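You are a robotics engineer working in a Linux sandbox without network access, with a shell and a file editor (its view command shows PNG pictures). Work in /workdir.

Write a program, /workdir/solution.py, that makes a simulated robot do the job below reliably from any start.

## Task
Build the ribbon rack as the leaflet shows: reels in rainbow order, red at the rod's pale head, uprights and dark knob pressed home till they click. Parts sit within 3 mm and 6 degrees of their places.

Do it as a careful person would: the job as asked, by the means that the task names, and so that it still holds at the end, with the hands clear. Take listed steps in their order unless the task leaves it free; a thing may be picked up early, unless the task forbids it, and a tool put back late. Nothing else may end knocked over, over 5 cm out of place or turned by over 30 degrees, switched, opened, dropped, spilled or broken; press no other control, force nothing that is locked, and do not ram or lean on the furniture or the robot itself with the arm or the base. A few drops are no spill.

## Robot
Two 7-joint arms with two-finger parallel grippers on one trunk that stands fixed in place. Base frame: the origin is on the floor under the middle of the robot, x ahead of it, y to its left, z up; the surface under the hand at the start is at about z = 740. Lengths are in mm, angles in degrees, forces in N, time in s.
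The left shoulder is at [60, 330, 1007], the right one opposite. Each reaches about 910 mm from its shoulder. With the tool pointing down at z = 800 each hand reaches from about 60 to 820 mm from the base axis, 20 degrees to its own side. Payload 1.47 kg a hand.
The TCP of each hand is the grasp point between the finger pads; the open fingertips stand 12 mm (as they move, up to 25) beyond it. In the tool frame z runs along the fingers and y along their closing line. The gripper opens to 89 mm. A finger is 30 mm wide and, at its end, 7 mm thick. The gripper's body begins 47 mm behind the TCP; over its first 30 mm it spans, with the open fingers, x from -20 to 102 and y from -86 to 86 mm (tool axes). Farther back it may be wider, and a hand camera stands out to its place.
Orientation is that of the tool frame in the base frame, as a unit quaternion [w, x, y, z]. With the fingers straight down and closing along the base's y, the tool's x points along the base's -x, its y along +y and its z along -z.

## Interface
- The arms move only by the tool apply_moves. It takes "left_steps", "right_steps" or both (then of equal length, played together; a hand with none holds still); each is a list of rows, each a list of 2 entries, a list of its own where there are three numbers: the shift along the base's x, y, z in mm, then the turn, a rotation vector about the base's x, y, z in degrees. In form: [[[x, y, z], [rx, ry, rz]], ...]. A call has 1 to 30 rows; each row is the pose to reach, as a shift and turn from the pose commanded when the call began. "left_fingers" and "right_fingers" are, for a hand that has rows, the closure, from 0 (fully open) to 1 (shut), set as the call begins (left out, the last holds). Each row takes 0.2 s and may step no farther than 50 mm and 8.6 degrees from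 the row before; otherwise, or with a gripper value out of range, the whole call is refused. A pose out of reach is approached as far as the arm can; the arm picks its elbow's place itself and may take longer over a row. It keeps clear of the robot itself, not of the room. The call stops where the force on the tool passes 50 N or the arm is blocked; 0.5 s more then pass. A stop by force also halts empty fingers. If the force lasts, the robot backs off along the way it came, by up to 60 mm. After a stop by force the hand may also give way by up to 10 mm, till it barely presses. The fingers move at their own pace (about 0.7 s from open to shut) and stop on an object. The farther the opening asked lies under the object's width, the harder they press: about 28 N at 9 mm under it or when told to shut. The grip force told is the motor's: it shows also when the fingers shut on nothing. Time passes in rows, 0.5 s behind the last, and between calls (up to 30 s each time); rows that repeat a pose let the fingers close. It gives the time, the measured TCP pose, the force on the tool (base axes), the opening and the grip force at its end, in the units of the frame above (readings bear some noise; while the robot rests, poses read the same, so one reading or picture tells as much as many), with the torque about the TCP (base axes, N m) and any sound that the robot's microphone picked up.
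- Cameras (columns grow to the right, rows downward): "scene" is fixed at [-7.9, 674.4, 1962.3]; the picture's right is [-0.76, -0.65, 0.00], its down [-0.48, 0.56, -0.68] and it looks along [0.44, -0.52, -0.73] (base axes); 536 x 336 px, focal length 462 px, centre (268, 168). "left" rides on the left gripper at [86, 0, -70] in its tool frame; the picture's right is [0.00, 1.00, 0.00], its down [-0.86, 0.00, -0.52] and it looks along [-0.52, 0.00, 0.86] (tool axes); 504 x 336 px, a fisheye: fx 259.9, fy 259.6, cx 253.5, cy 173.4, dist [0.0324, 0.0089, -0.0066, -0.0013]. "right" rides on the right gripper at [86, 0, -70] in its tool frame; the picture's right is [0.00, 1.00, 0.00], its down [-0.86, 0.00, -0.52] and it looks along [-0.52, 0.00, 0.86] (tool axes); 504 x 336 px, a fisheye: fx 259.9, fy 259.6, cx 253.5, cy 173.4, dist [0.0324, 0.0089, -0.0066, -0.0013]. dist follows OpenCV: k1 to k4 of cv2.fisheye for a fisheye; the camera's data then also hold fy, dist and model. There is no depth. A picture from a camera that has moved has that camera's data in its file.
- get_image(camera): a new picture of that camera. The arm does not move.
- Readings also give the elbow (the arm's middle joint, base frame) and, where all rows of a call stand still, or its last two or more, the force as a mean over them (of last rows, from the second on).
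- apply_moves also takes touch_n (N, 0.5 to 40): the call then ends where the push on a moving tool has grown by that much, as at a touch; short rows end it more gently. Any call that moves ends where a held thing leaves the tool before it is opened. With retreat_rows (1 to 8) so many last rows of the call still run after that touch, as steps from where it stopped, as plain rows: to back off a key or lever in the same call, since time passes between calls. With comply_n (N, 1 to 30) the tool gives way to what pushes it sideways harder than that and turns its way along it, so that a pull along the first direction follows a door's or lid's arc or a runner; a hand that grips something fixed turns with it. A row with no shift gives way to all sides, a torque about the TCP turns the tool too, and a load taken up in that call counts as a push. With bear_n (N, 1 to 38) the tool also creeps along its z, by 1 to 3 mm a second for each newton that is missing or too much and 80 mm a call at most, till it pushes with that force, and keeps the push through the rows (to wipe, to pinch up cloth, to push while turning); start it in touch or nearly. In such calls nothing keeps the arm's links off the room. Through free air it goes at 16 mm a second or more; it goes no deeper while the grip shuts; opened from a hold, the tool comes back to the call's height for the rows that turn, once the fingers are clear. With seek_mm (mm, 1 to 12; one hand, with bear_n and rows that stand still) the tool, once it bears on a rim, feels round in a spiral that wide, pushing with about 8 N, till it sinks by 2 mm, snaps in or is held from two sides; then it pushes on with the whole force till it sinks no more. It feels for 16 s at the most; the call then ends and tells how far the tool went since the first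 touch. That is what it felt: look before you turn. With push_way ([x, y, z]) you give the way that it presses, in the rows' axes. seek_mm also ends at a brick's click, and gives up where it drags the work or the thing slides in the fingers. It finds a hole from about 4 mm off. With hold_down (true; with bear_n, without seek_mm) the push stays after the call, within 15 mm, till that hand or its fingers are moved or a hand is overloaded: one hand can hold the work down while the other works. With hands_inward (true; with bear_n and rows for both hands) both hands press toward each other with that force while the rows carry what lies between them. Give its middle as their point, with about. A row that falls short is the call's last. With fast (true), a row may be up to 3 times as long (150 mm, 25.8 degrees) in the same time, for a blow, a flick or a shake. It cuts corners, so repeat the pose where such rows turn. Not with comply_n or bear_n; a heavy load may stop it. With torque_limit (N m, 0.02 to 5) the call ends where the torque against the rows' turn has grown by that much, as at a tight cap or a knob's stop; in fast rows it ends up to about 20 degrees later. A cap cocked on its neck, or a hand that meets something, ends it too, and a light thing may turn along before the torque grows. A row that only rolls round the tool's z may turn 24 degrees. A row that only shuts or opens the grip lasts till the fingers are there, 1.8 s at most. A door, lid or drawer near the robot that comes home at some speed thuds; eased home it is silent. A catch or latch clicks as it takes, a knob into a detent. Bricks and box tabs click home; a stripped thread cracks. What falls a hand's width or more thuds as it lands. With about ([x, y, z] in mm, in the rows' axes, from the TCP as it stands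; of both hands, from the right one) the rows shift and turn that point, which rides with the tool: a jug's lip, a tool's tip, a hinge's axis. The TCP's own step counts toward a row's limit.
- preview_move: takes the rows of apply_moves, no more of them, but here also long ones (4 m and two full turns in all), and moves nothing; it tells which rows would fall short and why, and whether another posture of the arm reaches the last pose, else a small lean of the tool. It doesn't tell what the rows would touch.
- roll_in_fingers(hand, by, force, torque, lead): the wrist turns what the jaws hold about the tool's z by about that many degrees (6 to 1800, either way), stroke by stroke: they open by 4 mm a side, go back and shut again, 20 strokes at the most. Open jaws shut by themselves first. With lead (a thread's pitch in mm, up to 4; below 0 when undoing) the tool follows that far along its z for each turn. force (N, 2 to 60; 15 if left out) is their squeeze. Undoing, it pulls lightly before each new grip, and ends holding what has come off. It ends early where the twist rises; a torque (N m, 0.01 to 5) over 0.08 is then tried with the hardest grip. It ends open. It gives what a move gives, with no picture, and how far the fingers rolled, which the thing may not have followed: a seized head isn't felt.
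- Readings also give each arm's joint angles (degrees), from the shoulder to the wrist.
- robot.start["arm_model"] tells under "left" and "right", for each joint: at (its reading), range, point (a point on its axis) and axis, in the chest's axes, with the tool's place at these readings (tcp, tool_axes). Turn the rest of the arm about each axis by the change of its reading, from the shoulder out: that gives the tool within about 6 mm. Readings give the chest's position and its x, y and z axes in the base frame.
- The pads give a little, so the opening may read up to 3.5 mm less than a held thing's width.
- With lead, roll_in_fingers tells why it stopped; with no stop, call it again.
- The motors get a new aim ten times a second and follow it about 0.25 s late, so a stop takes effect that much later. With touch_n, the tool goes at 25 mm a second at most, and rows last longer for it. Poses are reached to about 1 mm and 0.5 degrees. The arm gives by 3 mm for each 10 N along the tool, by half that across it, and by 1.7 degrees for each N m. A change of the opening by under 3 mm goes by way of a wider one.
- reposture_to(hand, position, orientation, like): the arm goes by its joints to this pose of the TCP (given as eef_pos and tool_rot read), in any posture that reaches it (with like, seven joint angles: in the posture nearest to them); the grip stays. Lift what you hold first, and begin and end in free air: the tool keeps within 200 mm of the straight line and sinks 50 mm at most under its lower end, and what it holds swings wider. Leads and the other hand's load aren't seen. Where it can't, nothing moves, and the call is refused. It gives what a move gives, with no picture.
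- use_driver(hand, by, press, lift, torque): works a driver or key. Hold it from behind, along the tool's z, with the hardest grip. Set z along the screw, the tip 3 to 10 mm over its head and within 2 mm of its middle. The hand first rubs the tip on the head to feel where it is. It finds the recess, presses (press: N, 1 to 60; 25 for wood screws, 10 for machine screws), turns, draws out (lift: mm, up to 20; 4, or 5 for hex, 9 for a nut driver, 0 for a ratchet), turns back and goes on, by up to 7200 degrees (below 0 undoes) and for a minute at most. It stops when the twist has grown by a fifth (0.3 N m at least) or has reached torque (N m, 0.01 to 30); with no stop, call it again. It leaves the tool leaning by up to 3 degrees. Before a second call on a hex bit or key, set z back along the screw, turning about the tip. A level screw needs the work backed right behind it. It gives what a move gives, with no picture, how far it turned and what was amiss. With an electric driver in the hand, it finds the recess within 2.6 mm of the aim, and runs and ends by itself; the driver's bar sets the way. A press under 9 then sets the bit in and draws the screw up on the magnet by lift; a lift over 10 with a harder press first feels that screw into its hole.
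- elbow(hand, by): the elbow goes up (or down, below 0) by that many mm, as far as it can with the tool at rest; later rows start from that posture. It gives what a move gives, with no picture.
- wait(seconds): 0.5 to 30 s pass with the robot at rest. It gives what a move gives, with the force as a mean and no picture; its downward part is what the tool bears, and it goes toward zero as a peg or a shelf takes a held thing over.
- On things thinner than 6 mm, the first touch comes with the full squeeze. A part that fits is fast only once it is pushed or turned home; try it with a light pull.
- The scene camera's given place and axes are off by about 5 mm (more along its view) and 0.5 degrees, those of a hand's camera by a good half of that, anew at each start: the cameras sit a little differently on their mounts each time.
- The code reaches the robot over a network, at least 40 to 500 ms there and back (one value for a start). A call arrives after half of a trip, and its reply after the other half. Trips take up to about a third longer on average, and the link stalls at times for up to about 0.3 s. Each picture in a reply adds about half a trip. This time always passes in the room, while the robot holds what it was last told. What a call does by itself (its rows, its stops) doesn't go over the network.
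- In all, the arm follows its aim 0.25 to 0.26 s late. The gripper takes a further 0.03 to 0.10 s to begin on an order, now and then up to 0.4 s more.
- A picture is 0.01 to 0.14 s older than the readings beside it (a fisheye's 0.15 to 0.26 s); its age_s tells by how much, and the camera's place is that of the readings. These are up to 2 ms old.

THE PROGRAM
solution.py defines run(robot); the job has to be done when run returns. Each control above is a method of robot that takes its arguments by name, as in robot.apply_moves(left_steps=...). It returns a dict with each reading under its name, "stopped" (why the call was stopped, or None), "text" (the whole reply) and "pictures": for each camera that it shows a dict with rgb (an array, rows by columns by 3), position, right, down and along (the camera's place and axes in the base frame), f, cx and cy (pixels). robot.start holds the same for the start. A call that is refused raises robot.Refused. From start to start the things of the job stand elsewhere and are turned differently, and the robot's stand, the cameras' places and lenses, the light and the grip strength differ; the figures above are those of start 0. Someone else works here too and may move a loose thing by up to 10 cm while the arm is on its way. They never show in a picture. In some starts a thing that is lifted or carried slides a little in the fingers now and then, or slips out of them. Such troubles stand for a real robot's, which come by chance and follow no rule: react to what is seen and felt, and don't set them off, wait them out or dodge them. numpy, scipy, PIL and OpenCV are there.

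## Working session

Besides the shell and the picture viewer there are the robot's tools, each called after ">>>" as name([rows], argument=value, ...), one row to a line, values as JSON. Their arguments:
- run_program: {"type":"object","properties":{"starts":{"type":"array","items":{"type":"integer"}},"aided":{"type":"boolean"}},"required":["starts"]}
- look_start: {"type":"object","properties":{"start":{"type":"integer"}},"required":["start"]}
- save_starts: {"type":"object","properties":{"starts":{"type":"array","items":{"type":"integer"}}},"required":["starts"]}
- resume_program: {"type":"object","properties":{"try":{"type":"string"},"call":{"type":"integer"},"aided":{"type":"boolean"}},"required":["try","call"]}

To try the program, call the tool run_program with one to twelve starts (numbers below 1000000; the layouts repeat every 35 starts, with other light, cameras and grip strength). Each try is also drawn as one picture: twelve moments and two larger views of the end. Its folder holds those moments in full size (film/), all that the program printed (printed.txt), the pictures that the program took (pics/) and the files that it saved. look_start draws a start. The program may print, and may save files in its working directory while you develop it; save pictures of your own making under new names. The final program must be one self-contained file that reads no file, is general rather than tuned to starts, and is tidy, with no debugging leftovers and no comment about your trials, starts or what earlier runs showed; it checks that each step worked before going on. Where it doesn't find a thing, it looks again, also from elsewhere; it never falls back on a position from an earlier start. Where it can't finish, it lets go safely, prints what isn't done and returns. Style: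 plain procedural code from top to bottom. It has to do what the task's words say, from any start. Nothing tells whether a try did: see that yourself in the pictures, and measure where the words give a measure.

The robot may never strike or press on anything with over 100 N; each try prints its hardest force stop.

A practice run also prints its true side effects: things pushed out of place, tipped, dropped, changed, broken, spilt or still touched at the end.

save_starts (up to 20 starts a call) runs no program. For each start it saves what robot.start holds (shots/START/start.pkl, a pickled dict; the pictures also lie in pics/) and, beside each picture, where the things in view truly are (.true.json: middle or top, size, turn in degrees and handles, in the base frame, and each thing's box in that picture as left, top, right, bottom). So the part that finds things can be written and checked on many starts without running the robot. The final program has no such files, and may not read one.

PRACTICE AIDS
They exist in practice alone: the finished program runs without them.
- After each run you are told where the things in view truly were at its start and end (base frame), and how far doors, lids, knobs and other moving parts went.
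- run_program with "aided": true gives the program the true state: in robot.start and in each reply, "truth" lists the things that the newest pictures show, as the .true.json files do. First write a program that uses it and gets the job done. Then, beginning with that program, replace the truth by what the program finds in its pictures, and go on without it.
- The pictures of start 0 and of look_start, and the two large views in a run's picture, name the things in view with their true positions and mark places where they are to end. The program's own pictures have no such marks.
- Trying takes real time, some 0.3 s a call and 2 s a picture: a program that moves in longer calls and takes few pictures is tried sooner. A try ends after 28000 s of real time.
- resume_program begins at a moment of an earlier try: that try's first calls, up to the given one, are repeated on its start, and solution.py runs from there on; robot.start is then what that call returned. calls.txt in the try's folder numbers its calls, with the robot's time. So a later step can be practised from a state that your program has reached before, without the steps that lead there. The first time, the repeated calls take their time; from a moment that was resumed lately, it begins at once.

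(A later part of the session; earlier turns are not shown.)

>>> resume_program(try="011_start8", call=82, aided=true)

```text
start 8: the program crashed; ended at 176 s after 20 calls; force stops 0; side effects: rr red is still touched; picture: runs/012_start8/film.png
truly, at the start (base frame, mm): ribbon rack base middle [663.0, 50.0, 769.0], turned -90.0 degrees; ribbon rod middle [552.0, 261.0, 774.0], turned 0.0 degrees; red ribbon reel middle [592.0, -231.0, 761.0], turned -50.0 degrees; orange ribbon reel middle [538.0, 10.0, 761.0], turned -90.0 degrees; yellow ribbon reel middle [723.0, -150.0, 761.0], turned -90.0 degrees; green ribbon reel middle [444.0, -153.0, 758.0], turned -148.0 degrees; blue ribbon reel middle [718.0, -272.0, 761.0], turned 27.0 degrees; purple ribbon reel middle [607.0, -136.0, 761.0], turned 118.0 degrees; walnut upright middle [723.0, 328.0, 790.0], turned -90.0 degrees; walnut upright middle [723.0, 272.0, 790.0], turned -90.0 degrees; walnut end knob middle [496.0, -62.0, 758.0], turned -173.0 degrees; yellow baby t-shirt middle [676.0, 554.0, 772.0]
truly, at the end (base frame, mm): ribbon rack base middle [663.0, 50.0, 769.0], turned -90.0 degrees; ribbon rod middle [552.0, 261.0, 774.0], turned 0.0 degrees; red ribbon reel middle [663.0, 64.0, 864.0], turned 1.0 degrees; orange ribbon reel middle [538.0, 10.0, 761.0], turned -90.0 degrees; yellow ribbon reel middle [723.0, -150.0, 761.0], turned -90.0 degrees; green ribbon reel middle [444.0, -153.0, 758.0], turned -148.0 degrees; blue ribbon reel middle [718.0, -272.0, 761.0], turned 27.0 degrees; purple ribbon reel middle [607.0, -136.0, 761.0], turned 118.0 degrees; walnut upright middle [663.0, 135.0, 792.0], turned -90.0 degrees; walnut upright middle [663.0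, -35.0, 792.0], turned -90.0 degrees; walnut end knob middle [496.0, -62.0, 758.0], turned -173.0 degrees; grey project board middle [623.0, 50.0, 744.0], turned -90.0 degrees; rod cradle middle [553.0, 270.0, 762.0], turned -90.0 degrees; ribbon rack leaflet middle [891.0, 50.0, 873.0], turned -90.0 degrees; upright holder middle [722.0, 299.0, 758.0], turned -90.0 degrees; yellow baby t-shirt middle [676.0, 554.0, 772.0]
Traceback (most recent call last):
  File "solution.py", line 1397, in run
    set_reel(name)
    ~~~~~~~~^^^^^^
  File "solution.py", line 1305, in set_reel
    raise Trouble("the %s reel did not go down into the trough" % name)
<run_path>.Trouble: the red reel did not go down into the trough
```

```bash
cd /workdir; cat $(ls -d runs/* | tail -1)/log.txt | grep -v 'lifted\|closed\|measure [a-z]* q 0.[789]' | cut -c1-200
```

```text
[86] plan red ['2.5 right']
[92] at grasp F[ 0.5 -0.5  0.5] T[0.   0.   0.01] gap 72.1 [ 0.12 -1.07  0.02]
[99] load red q 0.88 1 by [-0.09 -0.06  1.23] [-8.24 -0.01 -0.43]
[102] press 3 red [ 14.05  -0.47 114.46] rot[ 0.  -0.1 -0.2] F[ 0.3 -0.1 -0.8] T[-0.01 -0.01  0.04] gap 54.9
```

```bash
cd /workdir; ls; wc -l src/*; cat tools/build.sh; cat src/a_shapes.py
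```

```text
pics
runs
shots
solution.py
src
start0
tools
v
  267 src/a_shapes.py
  353 src/b_vision.py
    2 src/blob.py
  291 src/c_arm.py
  109 src/d_track.py
   43 src/dev.py
  146 src/e_grasp.py
  178 src/f_job.py
   20 src/t_survey.py
   35 src/t_up.py
   16 src/t_x.py
 1460 total
#!/bin/bash
# dev build: build.sh extra files...
cd /workdir/src; cat a_shapes.py b_vision.py c_arm.py dev.py d_track.py e_grasp.py "$@" > ../solution.py
"""Builds the ribbon rack of the leaflet: base, uprights, reels, rod, knob.

The parts are found by fitting their shapes to the pictures of the hand cameras.
Lengths are in mm, angles in degrees; a pose is a 4 x 4 matrix in the base frame.
The own frame of every part has x along the rod, toward the rod's head, and z up.
"""
import cv2
import numpy as np
from scipy.spatial.transform import Rotation

X, Y, Z = np.eye(3)
HANDS = ("left", "right")
RAINBOW = ("red", "orange", "yellow", "green", "blue", "purple")

TABLE_Z = 740.0
BOARD_THICK = 8.7
PLATE_TOP = 20.0        # heights above the foot of the rack's base
AXIS_HEIGHT = 59.0
SLOT_X = 85.0           # from the middle of the base to each upright
REEL_PITCH = 26.0
ROD_LENGTH = 194.5      # from under the head to the end of the brass tip
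OPEN = 89.0

WORLD = {}              # name -> thing: its kind, its colour and its pose
ROBOT = {}              # the link, the last readings and what is known of each hand


class Trouble(Exception):
    """A step did not work; the text says why."""


# ---------------------------------------------------------------- poses

def pose(place=(0, 0, 0), axes=np.eye(3)):
    T = np.eye(4)
    T[:3, :3], T[:3, 3] = axes, place
    return T


def twist(vector):
    return Rotation.from_rotvec(vector, degrees=True).as_matrix()


def turn(axis, angle):
    return pose(axes=twist(np.asarray(axis, float) * angle))


def turn_between(T, goal):
    """The rotation vector, in the base frame, that takes T's axes to the goal's."""
    return Rotation.from_matrix(goal[:3, :3] @ T[:3, :3].T).as_rotvec(degrees=True)


def inverse(T):
    return pose(-T[:3, 3] @ T[:3, :3], T[:3, :3].T)


def carry(T, points):
    return np.asarray(points, float) @ T[:3, :3].T + T[:3, 3]


def shifted(T, shift):
    return pose(T[:3, 3] + shift, T[:3, :3])


def length(vectors):
    return np.linalg.norm(vectors, axis=-1)


def unit(vectors):
    return vectors / (length(vectors)[..., None] + 1e-12)


def angle_between(a, b):
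    return np.degrees(np.arccos(np.clip(unit(a) @ unit(b), -1, 1)))


def heading(vector):
    return np.degrees(np.arctan2(vector[1], vector[0]))


def pointing(azimuth, tilt, camera_under=False):
    """Tool axes that point down, raised by tilt toward the azimuth."""
    down = pose(axes=np.diag([1.0, -1.0, -1.0]))
    return turn(Z, azimuth) @ turn(Y, -tilt) @ down @ turn(Z, 180 * camera_under)


# ---------------------------------------------------------------- solids

def block(x, y, z, cuts=(), radius=0.0):
    """A convex solid: a box, less what lies beyond the cuts and a radius round the x axis."""
    box = np.sort(np.array([x, y, z], float))
    planes = [np.r_[sign * axis, sign * box[i, (sign + 1) // 2]]
              for i, axis in enumerate((X, Y, Z)[:1 if radius else 3]) for sign in (-1, 1)]
    planes += [np.r_[unit(np.array(n, float)), unit(np.array(n, float)) @ at] for n, at in cuts]
    return {"planes": np.array(planes), "radius": radius, "box": box}


def drum(x, radius):
    return block(x, (-radius, radius), (-radius, radius), radius=radius)


SOLIDS = {
    "board": [block((-360, 360), (-160, 160), (-BOARD_THICK, 0))],
    "table": [block((-630, 630), (-380, 420), (-60, -BOARD_THICK))],
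    "leaflet": [block((-213, 213), (-380, -168), (-9, 260), [((0, 265, 193), (0, -168, -9))])],
    "walls": [block((-900, 900), (-600, -375), (-700, 900)), block((-900, -625), (-600, 900), (-700, 900)),
              block((630, 900), (-600, 120), (-700, 420))],
    "base": [block((-115, 115), (-45, 45), (0, PLATE_TOP))]
            + [block((-78, 78), (0, 22 * s), (PLATE_TOP - 1, 39), [((0, -s, 1.85), (0, 0, 26.9))]) for s in (-1, 1)],
    "holder": [block((-55, 55), (-32, 32), (0, 18))],
    "cradle": [block((-65, 65), (-18, 18), (0, 6))]
              + [block((53 * s, 65 * s), (-18, 18), (0, 20)) for s in (-1, 1)]
              + [block((53 * s, 65 * s), (6 * t, 18 * t), (0, 27)) for s in (-1, 1) for t in (-1, 1)],
    "upright": [drum((-6, 6), 21), block((-6, 6), (-21, 21), (-39, 0)), block((-6, 6), (-15, 15), (-54, -38))],
    "reel": [drum((-12.5, -10.7), 28), drum((10.7, 12.5), 28), drum((-11, 11), 26)],
    "rod": [drum((0, 16), 13), drum((2, 13), 15), drum((-184.5, 0), 5), drum((-ROD_LENGTH, -184), 3)],
    "knob": [drum((-9, 9), 12.4), drum((-5.5, 8.5), 15)],
}


def thing(kind, T, colour=None):
    colours = {"board": "grey", "upright": "walnut", "knob": "walnut"}
    return {"kind": kind, "T": T, "colour": colour or colours.get(kind, "wood"), "solids": SOLIDS[kind]}


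def finger_reach(gap):
    """How far the fingertips stand beyond the TCP; they swing on links of 55 mm."""
    return np.sqrt(55.0 ** 2 - (35.5 - (OPEN - gap) / 2) ** 2) - 30.0


def finger_solids(gap):
    tip, pad = finger_reach(gap), gap / 2
    return [block((-15, 15), (s * pad, s * (pad + thick)), (tip - 46, tip - short))
            for s in (-1, 1) for thick, short in ((7, 0), (13, 14))]


def hand_solids(gap):
    """The links of the fingers, the gripper's body and the camera on its stalk."""
    tip, pad, knuckle = finger_reach(gap), gap / 2, 86 - 0.3 * (OPEN - gap)
    links = [block((-14, 14), (s * pad, s * knuckle), (-70, tip - 30), [((0, s, 1), (0, s * knuckle, -46))])
             for s in (-1, 1)]
    body = block((-38, 38), (-54, 54), (-155, -43), [((s, 0, 0.16), (24 * s, 0, -43)) for s in (-1, 1)])
    camera = block((73, 112), (-16, 16), (-102, -63), [((-0.52, 0, 0.86), (86, 0, -70)), ((0.86, 0, 0.52), (102, 0, -64))])
    return links + [body, camera, block((-59, -30), (-22, 22), (-118, -77)), block((35, 80), (-8, 8), (-128, -92))]


def depth(solid, points):
    """The distance of points from a solid; below 0 inside it."""
    beyond = points @ solid["planes"][:, :3].T - solid["planes"][:, 3]
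    if solid["radius"]:
        beyond = np.c_[beyond, length(points[:, 1:]) - solid["radius"]]
    return length(np.maximum(beyond, 0)) + np.minimum(beyond.max(1), 0)


def bounds(solids):
    boxes = np.array([solid["box"] for solid in solids])
    return boxes[:, :, 0].min(0), boxes[:, :, 1].max(0)


def distance(points, things, horizon=200.0):
    """The distance of each point from the nearest of the things, up to the horizon."""
    nearest = np.full(len(points), horizon)
    for item in things:
        local = carry(inverse(item["T"]), points)
        low, high = bounds(item["solids"])
        near = np.flatnonzero(((local > low - horizon) & (local < high + horizon)).all(1))
        for solid in item["solids"] if len(near) else ():
            nearest[near] = np.minimum(nearest[near], depth(solid, local[near]))
    return nearest


def skin(solids, spacing=9.0):
    """Points spread over the surfaces of solids."""
    found = []
    for solid in solids:
        lines = [np.linspace(a, b, 2 + int((b - a) / spacing)) for a, b in solid["box"]]
        points = np.stack(np.meshgrid(*lines), -1).reshape(-1, 3)
        if solid["radius"]:
            points[:, 1:] *= np.minimum(1, solid["radius"] / (length(points[:, 1:]) + 1e-9))[:, None]
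        for plane in solid["planes"][6:]:
            points -= np.outer(np.maximum(points @ plane[:3] - plane[3], 0), plane[:3])
        found.append(points[np.abs(depth(solid, points)) < 0.5])
    return np.concatenate(found)


def first_hit(origin, rays, things, swell=0.0):
    """The multiple of each ray from the origin at which it first meets one of the things."""
    first = np.full(len(rays), np.inf)
    for item in things:
        start, ways = carry(inverse(item["T"]), origin), rays @ item["T"][:3, :3]
        for solid in item["solids"]:
            normals, offsets = solid["planes"][:, :3], solid["planes"][:, 3]
            rate = ways @ normals.T + 1e-12
            at = (offsets + swell - normals @ start) / rate
            enter, leave = np.where(rate < 0, at, 0).max(1), np.where(rate > 0, at, np.inf).min(1)
            if solid["radius"]:
                a, b = (ways[:, 1:] ** 2).sum(1) + 1e-12, ways[:, 1:] @ start[1:]
                root = np.sqrt(np.maximum(b * b - a * (start[1:] @ start[1:] - (solid["radius"] + swell) ** 2), 0))
                enter, leave = np.maximum(enter, (-b - root) / a), np.minimum(leave, (-b + root) / a)
            first = np.where((enter < leave) & (leave > 0), np.minimum(first, enter), first)
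    return first


# ---------------------------------------------------------------- edges, as points with tangents

def line(a, b, spacing=4.0):
    a, b = np.array(a, float), np.array(b, float)
    count = max(2, int(length(b - a) / spacing))
    return np.c_[a + np.outer((np.arange(count) + 0.5) / count, b - a), np.tile(unit(b - a), (count, 1))]


def circle(x, radius, span=360, spacing=3.5):
    count = max(8, int(radius * np.radians(span) / spacing))
    angles = np.radians(span) * (np.arange(count) + 0.5) / count
    cos, sin = np.cos(angles), np.sin(angles)
    return np.c_[0 * cos + x, radius * cos, radius * sin, 0 * cos, -sin, cos]


def flanks(eye, x, radius, spacing=2.5):
    """The two lines along which a drum turns away from the eye."""
    away = max(length(eye[1:]), radius + 1e-6)
    toward = np.r_[0, eye[1:]] / away
    side = np.cross(X, toward) * radius * np.sqrt(1 - (radius / away) ** 2)
    return [line(X * x[0] + rim, X * x[1] + rim, spacing) for rim in toward * radius ** 2 / away + np.outer((-1, 1), side)]


def frame(x, y, z, spacing=4.0):
    corners = [(x[0], y[0], z), (x[1], y[0], z), (x[1], y[1], z), (x[0], y[1], z)]
    return [line(corners[i - 1], corners[i], spacing) for i in range(4)]


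def edges(kind, eye):
    """The edges of a part that a camera at eye, in the part's frame, may see."""
    both = [(s, t) for s in (-1, 1) for t in (-1, 1)]
    if kind == "board":
        found = frame((-360, 360), (-160, 160), 0, 12)
    elif kind == "holder":
        found = frame((-55, 55), (-32, 32), 0) + frame((-55, 55), (-32, 32), 18)
    elif kind == "cradle":
        found = frame((-65, 65), (-18, 18), 0)
        found += sum((frame((53 * s, 65 * s), (6 * t, 18 * t), 27) for s, t in both), [])
    elif kind == "base":
        found = frame((-115, 115), (-45, 45), 0, 8) + frame((-115, 115), (-45, 45), PLATE_TOP)
        for s in (-1, 1):
            found += frame((78.7 * s, 91.3 * s), (-15.3, 15.3), PLATE_TOP, 3)
            found += [line((-78, 22 * s, z), (78, 22 * s, z), 10) for z in (PLATE_TOP, 38.8)]
        for s, t in both:
            found += [line((78 * s, 0, 26.9), (78 * s, 22 * t, 38.8)), line((115 * s, 45 * t, 0), (115 * s, 45 * t, PLATE_TOP))]
    elif kind == "upright":
        found = [circle(6 * s, 21, 180, 2.5) for s in (-1, 1)] + [rim for rim in flanks(eye, (-6, 6), 21, 1.5) if rim[0, 2] > 0]
        for s, t in both:
            outline = [(21, 0), (21, -39), (15, -39), (15, -54), (0, -54)]
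            found += [line((6 * s, a[0] * t, a[1]), (6 * s, b[0] * t, b[1]), 2.5) for a, b in zip(outline, outline[1:])]
            found.append(line((0, 21 * t, -39), (6 * s, 21 * t, -39), 1.5))
            found.append(line((0, 15 * t, -54), (6 * s, 15 * t, -54), 1.5))
    elif kind == "reel":
        side = np.sign(eye[0])
        found = [circle(12.5 * side, 28), circle(12.5 * side, 15.15), circle(-12.5 * side, 28)]
        found += flanks(eye, (-10, 10), 26)
    elif kind == "rod":
        found = flanks(eye, (-182, -2), 5, 4) + flanks(eye, (2.5, 12.5), 15, 1.5) + flanks(eye, (-192.5, -185), 3, 1)
        found += [circle(0, 13), circle(16, 13), circle(-184.5, 4.3, spacing=1.5), circle(-ROD_LENGTH, 1.8, spacing=0.8)]
    else:
        found = [circle(-9, 12.4, spacing=2), circle(-5.5, 15, spacing=2), circle(8.5, 15, spacing=2)]
        found += flanks(eye, (-5, 8), 15, 2)
    return np.concatenate(found)
```

```bash
cd /workdir; cat src/b_vision.py
```

```text
# ---------------------------------------------------------------- pictures

# Hue and its tolerance in the plane of log(red/green) and log(green/blue); least and most strength.
TINTS = {"red": (-5, 13, 0.55, 9), "orange": (54, 14, 0.68, 9), "yellow": (83, 13, 0.55, 9),
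         "green": (146, 30, 0.35, 9), "blue": (-123, 25, 0.3, 9), "purple": (-64, 22, 0.45, 9),
         "wood": (56, 16, 0.25, 0.72), "walnut": (35, 17, 0.17, 0.65)}
FREE = (30, 30, 30, 20, 20, 20)             # how far a fit may shift and turn a thing, along its own axes
LEVEL = (30, 30, 3, 0.001, 0.001, 20)
FIXED = (0.001,) * 6


def make_view(hand, picture, hands):
    """A picture in neutral colours, with the camera's pose and the shapes of the hands."""
    rgb = np.asarray(picture["rgb"], np.float32)
    top, bottom = rgb.max(2), rgb.min(2)
    plain = (top - bottom < 0.3 * top) & (top > 50) & (top < 250)
    rgb = rgb / (np.median(rgb[plain], 0) if plain.any() else np.float32(150))
    red, green, blue = cv2.split(rgb)
    logs = np.log(cv2.GaussianBlur(rgb, (0, 0), 0.7) + 0.03)
    warm, yellow = logs[..., 0] - logs[..., 1], logs[..., 1] - logs[..., 2]
    axes = Rotation.from_matrix(np.array([picture[k] for k in ("right", "down", "along")]).T).as_matrix()
    return {"hand": hand, "eye": pose(picture["position"], axes), "hands": hands,
            "focal": np.array([picture["f"], picture.get("fy", picture["f"])]),
            "centre": np.array([picture["cx"], picture["cy"]]), "dist": np.array(picture["dist"]),
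            "size": np.array(rgb.shape[1::-1]), "light": logs.max(2),
            "contrast": cv2.merge([(red + green + blue) / 3, 1.5 * (red - green), 1.5 * (green - blue)]),
            "hue": np.degrees(np.arctan2(yellow, warm)), "strength": np.hypot(warm, yellow)}


def camera(view):
    hand = ROBOT[view["hand"]]
    return shifted(view["eye"] @ hand["mount"], hand["offset"])


def bend(view, angle):
    return angle * np.polyval(np.r_[view["dist"][::-1], 1], angle ** 2)


def project(view, points):
    local = carry(inverse(camera(view)), points)
    off_axis = np.arctan2(length(local[..., :2]), local[..., 2])
    bent = np.where(off_axis < 1.3, bend(view, off_axis), 3.0)
    return unit(local[..., :2]) * bent[..., None] * view["focal"] + view["centre"]


def rays_of(view, pixels):
    flat = (pixels - view["centre"]) / view["focal"]
    angles = np.linspace(0, 1.35, 200)
    off_axis = np.interp(length(flat), bend(view, angles), angles)
    return np.c_[unit(flat) * np.sin(off_axis)[:, None], np.cos(off_axis)] @ camera(view)[:3, :3].T


def in_picture(view, pixels):
    return ((pixels > 3) & (pixels < view["size"] - 4)).all(-1) & (length(pixels - view["centre"]) < 285)


def sample(image, pixels):
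    """The picture's values at a table of pixels."""
    return cv2.remap(image, pixels.astype(np.float32), None, cv2.INTER_LINEAR, borderMode=cv2.BORDER_REPLICATE)


def tint(view, colour):
    """1 where the picture has that colour, else 0; the label of a reel counts as its colour."""
    if colour not in view:
        if colour == "grey":
            mask = (view["strength"] < 0.2) & (view["light"] > -1.2)
            plain = view["light"][mask]
            mask &= view["light"] < np.percentile(plain, 90) - 0.3
        elif colour == "any":
            mask = (view["strength"] > 0.4) & (view["light"] > -1.6)
        else:
            hue, tolerance, least, most = TINTS[colour]
            mask = (np.abs((view["hue"] - hue + 180) % 360 - 180) < tolerance)
            mask &= (view["strength"] > least) & (view["strength"] < most)
            if colour == "walnut":
                dark = (view["light"] < -0.75) & (np.abs(view["hue"] - 45) < 25) & (view["strength"] > least)
                mask = (mask | dark) & (view["light"] < 0) & (view["light"] > -2.2)
        mask = cv2.morphologyEx(mask.astype(np.uint8), cv2.MORPH_OPEN, np.ones((2, 2), np.uint8), anchor=(0, 0))
        if colour in RAINBOW:
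            for outline in cv2.findContours(mask, cv2.RETR_EXTERNAL, cv2.CHAIN_APPROX_SIMPLE)[0]:
                cv2.fillConvexPoly(mask, cv2.convexHull(outline), 1)
        view[colour] = mask.astype(np.float32)
    return view[colour]


def in_sight(view, points, blockers):
    eye = camera(view)[:3, 3]
    return ((first_hit(eye, points - eye, blockers, -0.2) > 1)
            & (first_hit(eye, points - eye, view["hands"], 2.0) > 1))


def neighbours(item, without=()):
    """The known things that may hide a part of this one."""
    return [other for name, other in WORLD.items() if name not in without and other is not item
            and other["kind"] not in ("table", "walls", "leaflet", "heap", "board")
            and length(other["T"][:3, 3] - item["T"][:3, 3]) < (450 if item["kind"] == "board" else 240)]


# ---------------------------------------------------------------- fitting shapes to pictures

def find_edges(view, pixels, normals, reach):
    """How far along each normal the picture has an edge, and how strong that is."""
    steps = np.arange(-reach - 1.5, reach + 1.51, 0.25)
    values = sample(view["contrast"], pixels[:, None] + normals[:, None] * steps[:, None])
    slope, steps = length(values[:, 8:] - values[:, :-8]), steps[4:-4]
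    peaks = np.zeros_like(slope)
    peaks[:, 1:-1] = slope[:, 1:-1] * ((slope[:, 1:-1] >= slope[:, :-2]) & (slope[:, 1:-1] >= slope[:, 2:]))
    best = np.argmax(peaks * np.exp(-0.5 * (steps / reach) ** 2), 1)
    weights = np.exp(-0.5 * ((steps - steps[best][:, None]) / 0.8) ** 2) * slope ** 4 + 1e-30
    return weights @ steps / weights.sum(1), peaks[np.arange(len(best)), best]


def match_edges(view, item, blockers, reach):
    """The visible edge points of a thing, their pixels per mm, misses in pixels and weights."""
    found = edges(item["kind"], carry(inverse(item["T"]), camera(view)[:3, 3]))
    points, tangents = carry(item["T"], found[:, :3]), found[:, 3:] @ item["T"][:3, :3].T
    keep = in_picture(view, project(view, points))
    keep[keep] = in_sight(view, points[keep], [item] + blockers)
    points, tangents = points[keep], tangents[keep]
    if not len(points):
        return points, points, np.zeros(0), np.zeros(0)
    pixels = project(view, points)
    rates = np.stack([project(view, points + 0.1 * axis) - pixels for axis in (X, Y, Z)], -1) * 10
    normals = unit(np.einsum("nij,nj->ni", rates, tangents))[:, ::-1] * (1, -1)
    misses, strength = find_edges(view, pixels, normals, reach)
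    return points, np.einsum("ni,nij->nj", normals, rates), misses, np.clip((strength - 0.04) / 0.16, 0, 1)


def fit(views, items, slacks, reaches=(6, 4, 3, 2, 1.5, 1.5), without=(), calibrate=False):
    """Moves the things, and with calibrate the camera on its mount, till edges and pictures agree."""
    hand = ROBOT[views[0]["hand"]]
    count = 6 * len(items) + 6
    stiffness = np.r_[np.concatenate(slacks), (6, 6, 8, 1, 1, 1) if calibrate else FIXED] ** -2.0
    moved = np.zeros(count)
    for reach in reaches:
        rows, misses, weights = [], [], []
        for view in views:
            for i, item in enumerate(items):
                points, rates, miss, weight = match_edges(view, item, neighbours(item, without), reach)
                row = np.zeros((len(points), count))
                for first, T, sign in ((6 * i, item["T"], 1), (count - 6, camera(view), -1)):
                    own = sign * rates @ T[:3, :3]
                    row[:, first:first + 6] = np.c_[own, np.radians(np.cross(carry(inverse(T), points), own))]
                rows.append(row)
                misses.append(miss)
                weights.append(weight)
        rows, misses, weights = map(np.concatenate, (rows, misses, weights))
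        step = np.zeros(count)
        for spread in (reach, reach / 2, reach / 4, reach / 5):
            trust = rows.T * weights / (1 + ((misses - rows @ step) / spread) ** 2) ** 2
            step = np.linalg.solve(trust @ rows + np.diag(stiffness), trust @ misses - stiffness * moved)
        moved += step
        for item, own in zip(items, step.reshape(-1, 6)):
            item["T"] = item["T"] @ pose(own[:3], twist(own[3:]))
        if calibrate:
            hand["mount"] = hand["mount"] @ pose(step[-6:-3], twist(step[-3:]))


def edge_score(views, item, without=()):
    """The share of a thing's visible edges, of every direction, that the pictures show where they belong."""
    matches = [match_edges(view, item, neighbours(item, without), 2) for view in views]
    rates, misses, weights = (np.concatenate([match[k] for match in matches]) for k in (1, 2, 3))
    telling = unit(rates @ item["T"][:3, :3]) ** 2
    good = weights * np.exp(-0.5 * (misses / 0.6) ** 2)
    overall = good.sum() / (len(misses) + 10)
    return float(((good @ telling + 3 * overall) / (telling.sum(0) + 3)).min() + overall) / 2


def colour_score(view, item, without=()):
    """How well a thing's outline covers its colour, and the shift in mm that would improve on it."""
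    low, high = bounds(item["solids"])
    corners = np.stack(np.meshgrid(*np.c_[low - 8, (low + high) / 2, high + 8]), -1).reshape(-1, 3)
    corners = np.clip(project(view, carry(item["T"], corners)), 0, view["size"] - 1).astype(int)
    low, high = corners.min(0), corners.max(0) + 1
    stride = 1 + int(np.sqrt(np.prod(high - low)) / 70)
    grid = np.stack(np.meshgrid(*(np.arange(a, b, stride) for a, b in zip(low, high))), -1)
    pixels, eye = grid.reshape(-1, 2), camera(view)[:3, 3]
    rays = rays_of(view, pixels)
    hit = first_hit(eye, rays, [item])
    far = length(item["T"][:3, 3] - eye)
    others = np.minimum(first_hit(eye, rays, neighbours(item, without), 1.0), first_hit(eye, rays, view["hands"], 2.0))
    inside = np.isfinite(hit)
    size = 1 + 2 * int(np.ceil(7 * view["focal"][0] / far / stride))
    around = cv2.dilate(inside.reshape(grid.shape[:2]).astype(np.uint8), np.ones((size, size), np.uint8)).ravel() > 0
    around &= in_picture(view, pixels) & (others >= hit)
    coloured = around & (tint(view, item["colour"])[pixels[:, 1], pixels[:, 0]] > 0)
    inside &= around
    if inside.sum() < 12 or coloured.sum() < 6:
        return 0.0, np.zeros(3)
    shift = far * (rays[coloured].mean(0) - rays[inside].mean(0))
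    sight = unit(item["T"][:3, 3] - eye)
    return (inside & coloured).sum() / (inside | coloured).sum(), shift - sight * shift[2] / min(sight[2], -0.3)


def quality(views, item, without=()):
    """How sure it is that the thing is where its pose says, from 0 to 1."""
    return float(np.sqrt(max(colour_score(view, item, without)[0] for view in views) * edge_score(views, item, without)))


def seen_share(view, item, without=()):
    points = carry(item["T"], skin(item["solids"], 12))
    return (in_picture(view, project(view, points)) & in_sight(view, points, neighbours(item, without))).mean()


# ---------------------------------------------------------------- finding things

def ground_height(place):
    """The height of the board or the table under a place."""
    board = WORLD["board"]["T"]
    on_board = (np.abs(carry(inverse(board), place)[:2]) < (360, 160)).all()
    return board[2, 3] - (0 if on_board else BOARD_THICK)


def plan_view(views, colour, height, cell, hidden_by):
    """A map from above of where that colour is at that height; gives the map and its places."""
    places = np.stack(np.meshgrid(np.arange(200, 1060, cell), np.arange(-720, 780, cell), height, indexing="ij"), -1)[:, :, 0]
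    total, count = np.zeros(places.shape[:2]), np.zeros(places.shape[:2])
    for view in views:
        pixels, eye = project(view, places), camera(view)[:3, 3]
        seen = in_picture(view, pixels)
        seen[seen] = first_hit(eye, places[seen] - eye, hidden_by + view["hands"], 3.0) > 1
        weight = seen * ((eye[2] - height) / length(places - eye) ** 2) ** 3
        total += weight * sample(tint(view, colour), pixels)
        count += weight
    return (total / (count + 1e-30)).astype(np.float32), places


def likely_places(views, item, stances, hidden_by, count, cell=4.0):
    """The poses, of those stances, whose footprints best fit the colour map."""
    points = skin(item["solids"], cell / 2 if item["kind"] != "board" else cell)
    radius = int(length(points).max() / cell) + 6
    found, maps = [], {}
    for stance in stances:
        body = carry(stance, points)
        height = 4 * round(0.25 * (0.3 * body[:, 2].min() + 0.7 * body[:, 2].max()))
        if height not in maps:
            maps[height] = plan_view(views, item["colour"], height, cell, hidden_by)
        colours, places = maps[height]
        foot = np.zeros((2 * radius + 1,) * 2, np.uint8)
        foot[tuple((np.round(body[:, :2] / cell).astype(int) + radius).T)] = 1
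        foot = cv2.morphologyEx(foot, cv2.MORPH_CLOSE, np.ones((3, 3), np.uint8))
        ring = cv2.dilate(foot, np.ones((9, 9), np.uint8)) - cv2.dilate(foot, np.ones((3, 3), np.uint8))
        scores = cv2.filter2D(colours, -1, foot / foot.sum() - 0.8 * ring / ring.sum(), borderType=cv2.BORDER_CONSTANT)
        peaks = np.argwhere((scores > 0.25) & (scores >= cv2.dilate(scores, np.ones((11, 11), np.uint8))))
        found += [(scores[i, j], shifted(stance, places[i, j] * (1, 1, 0))) for i, j in peaks]
    chosen = []
    for _, T in sorted(found, key=lambda entry: -entry[0]):
        if len(chosen) < count and all(length(T[:3, 3] - other[:3, 3]) > 15 or length(turn_between(T, other)) > 25 for other in chosen):
            chosen.append(T)
    return chosen


def stances_of(kind):
    """The usual ways, and the other ways, in which a part can lie on a level surface."""
    def all_round(T, step, span=360):
        return [turn(Z, angle) @ T for angle in range(0, span, step)]

    if kind == "reel":
        return [pose((0, 0, 12.5)) @ turn(Y, 90)], all_round(pose((0, 0, 28)), 20, 180)
    if kind == "knob":
        return [pose((0, 0, 9)) @ turn(Y, 90)], all_round(pose((0, 0, 15)), 30)
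    if kind == "rod":
        return all_round(pose((0, 0, 14.9)) @ turn(Y, -3.1), 4), []
    if kind == "upright":
        return all_round(pose((0, 0, 6)) @ turn(Y, 90), 12), all_round(pose((0, 0, 21)) @ turn(X, 90), 15)
    return all_round(pose(), 5, 180), []


def settle_fit(views, item, without):
    """Refines a rough pose; tries the tilts that a part may have on the board's edge, too."""
    views = [view for view in views if seen_share(view, item, without) > 0.3]
    if not views:
        return 0.0
    views = sorted(views, key=lambda view: length(camera(view)[:3, 3] - item["T"][:3, 3]))[:3]
    starts = [item["T"]]
    local = carry(inverse(WORLD["board"]["T"]), item["T"][:3, 3])
    tilt, span = {"reel": (14, 30), "knob": (24, 16), "base": (8, 60)}.get(item["kind"], (0, 0))
    for axis, edge in ((0, 360), (1, 160)):
        if abs(abs(local[axis]) - edge) < span + 5:
            hinge = np.cross(Z, WORLD["board"]["T"][:3, axis] * np.sign(local[axis]))
            place = np.r_[item["T"][:2, 3], item["T"][2, 3] - ground_height(item["T"][:3, 3]) + WORLD["board"]["T"][2, 3] - 3]
            starts.append(pose(place, twist(hinge * tilt) @ item["T"][:3, :3]))
    results = []
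    for start in starts:
        item["T"] = start
        for _ in range(3 if item["kind"] in ("reel", "knob") else 0):
            item["T"] = shifted(item["T"], colour_score(views[0], item, without)[1])
        slack = (10, 10, 10, 6, 6, 6) if len(views) > 1 or len(starts) > 1 else (5, 5, 5, 1, 1, 1)
        if item["kind"] in ("base", "holder", "cradle") and start is starts[0]:
            slack = LEVEL
        fit(views, [item], [slack], (4, 3, 2, 1.5, 1.5) if item["kind"] in ("reel", "knob") else (8, 6, 4, 3, 2, 1.5), without)
        results.append((quality(views, item, without), item["T"]))
    score, item["T"] = max(results, key=lambda result: result[0])
    return score


def search(views, name, kind, colour=None, least=0.5):
    """Looks for a loose part all over the table, first lying as it usually does; gives its thing, or None."""
    hidden_by = [other for key, other in WORLD.items() if key != name and other["kind"] not in ("board", "table", "heap")]
    item = thing(kind, pose(), colour)
    level = WORLD["board"]["T"][2, 3]
    best = (least, None)
    for doubt, stances in zip((0, 0.08), stances_of(kind)):
        for T in likely_places(views[:2], item, [shifted(T, Z * level) for T in stances], hidden_by, 4, 4.0 if kind == "base" else 3.0):
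            item["T"] = shifted(T, Z * (ground_height(T[:3, 3]) - level))
            best = max(best, (settle_fit(views, item, [name]) - doubt, item["T"]), key=lambda result: result[0])
            if best[0] > 0.7:
                break
        if best[0] > 0.7:
            break
    return None if best[1] is None else thing(kind, best[1], colour)


def set_room(board):
    """The table, the leaflet and the walls go with the board."""
    WORLD["board"] = board
    for kind in ("table", "leaflet", "walls"):
        WORLD[kind] = thing(kind, board["T"])


def find_board(views):
    board = thing("board", pose())
    stances = [pose((0, 0, TABLE_Z + BOARD_THICK)) @ turn(Z, 90 + angle) for angle in range(-12, 13, 2)]
    best = (0.08, None)
    for board["T"] in likely_places(views, board, stances, [], 2, 6.0):
        fit(views, [board], [(30, 30, 0.001, 0.001, 0.001, 5)], (10, 7, 5, 3, 2))
        best = max(best, (edge_score(views, board), board["T"]), key=lambda result: result[0])
    return None if best[1] is None else thing("board", best[1])


def find_heaps(views):
    """Other things beside the board, such as cloth, as columns that hold all that is coloured there."""
    board = WORLD["board"]["T"]
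    known = [item for item in WORLD.values() if item["kind"] not in ("board", "table", "heap")]
    cells = np.stack(np.meshgrid(np.arange(-600, 601, 30), np.arange(-345, 390, 30), np.arange(10, 111, 20), indexing="ij"), -1)
    points = carry(board, cells.reshape(-1, 3))
    filled, looks = distance(points, known, 40.0) > 14, np.zeros(len(points))
    for view in views:
        pixels, eye = project(view, points), camera(view)[:3, 3]
        seen = in_picture(view, pixels) & (first_hit(eye, points - eye, view["hands"], 4.0) > 1)
        wide = cv2.morphologyEx(tint(view, "any"), cv2.MORPH_CLOSE, np.ones((17, 17), np.uint8))
        filled &= ~seen | (sample(cv2.dilate(wide, np.ones((5, 5), np.uint8)), pixels[None])[0] > 0.5)
        looks += seen & np.isinf(first_hit(eye, points - eye, [item for item in known if item["kind"] != "walls"], 8.0))
    filled = (filled & (looks > 0)).reshape(cells.shape[:3])
    filled &= (np.abs(cells[..., 0]) > 375) & filled[:, :, :1]
    columns = [block((x - 15, x + 15), (y - 15, y + 15), (-10, cells[i, j, filled[i, j], 2].max() + 5))
               for i, j in np.argwhere(filled.any(2)) for x, y in [cells[i, j, 0, :2]]]
    for side in (-1, 1):
        solids = [column for column in columns if column["box"][0, 0] * side > 0]
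        if solids:
            WORLD["heap %d" % side] = {"kind": "heap", "T": board, "colour": "any", "solids": solids}
```

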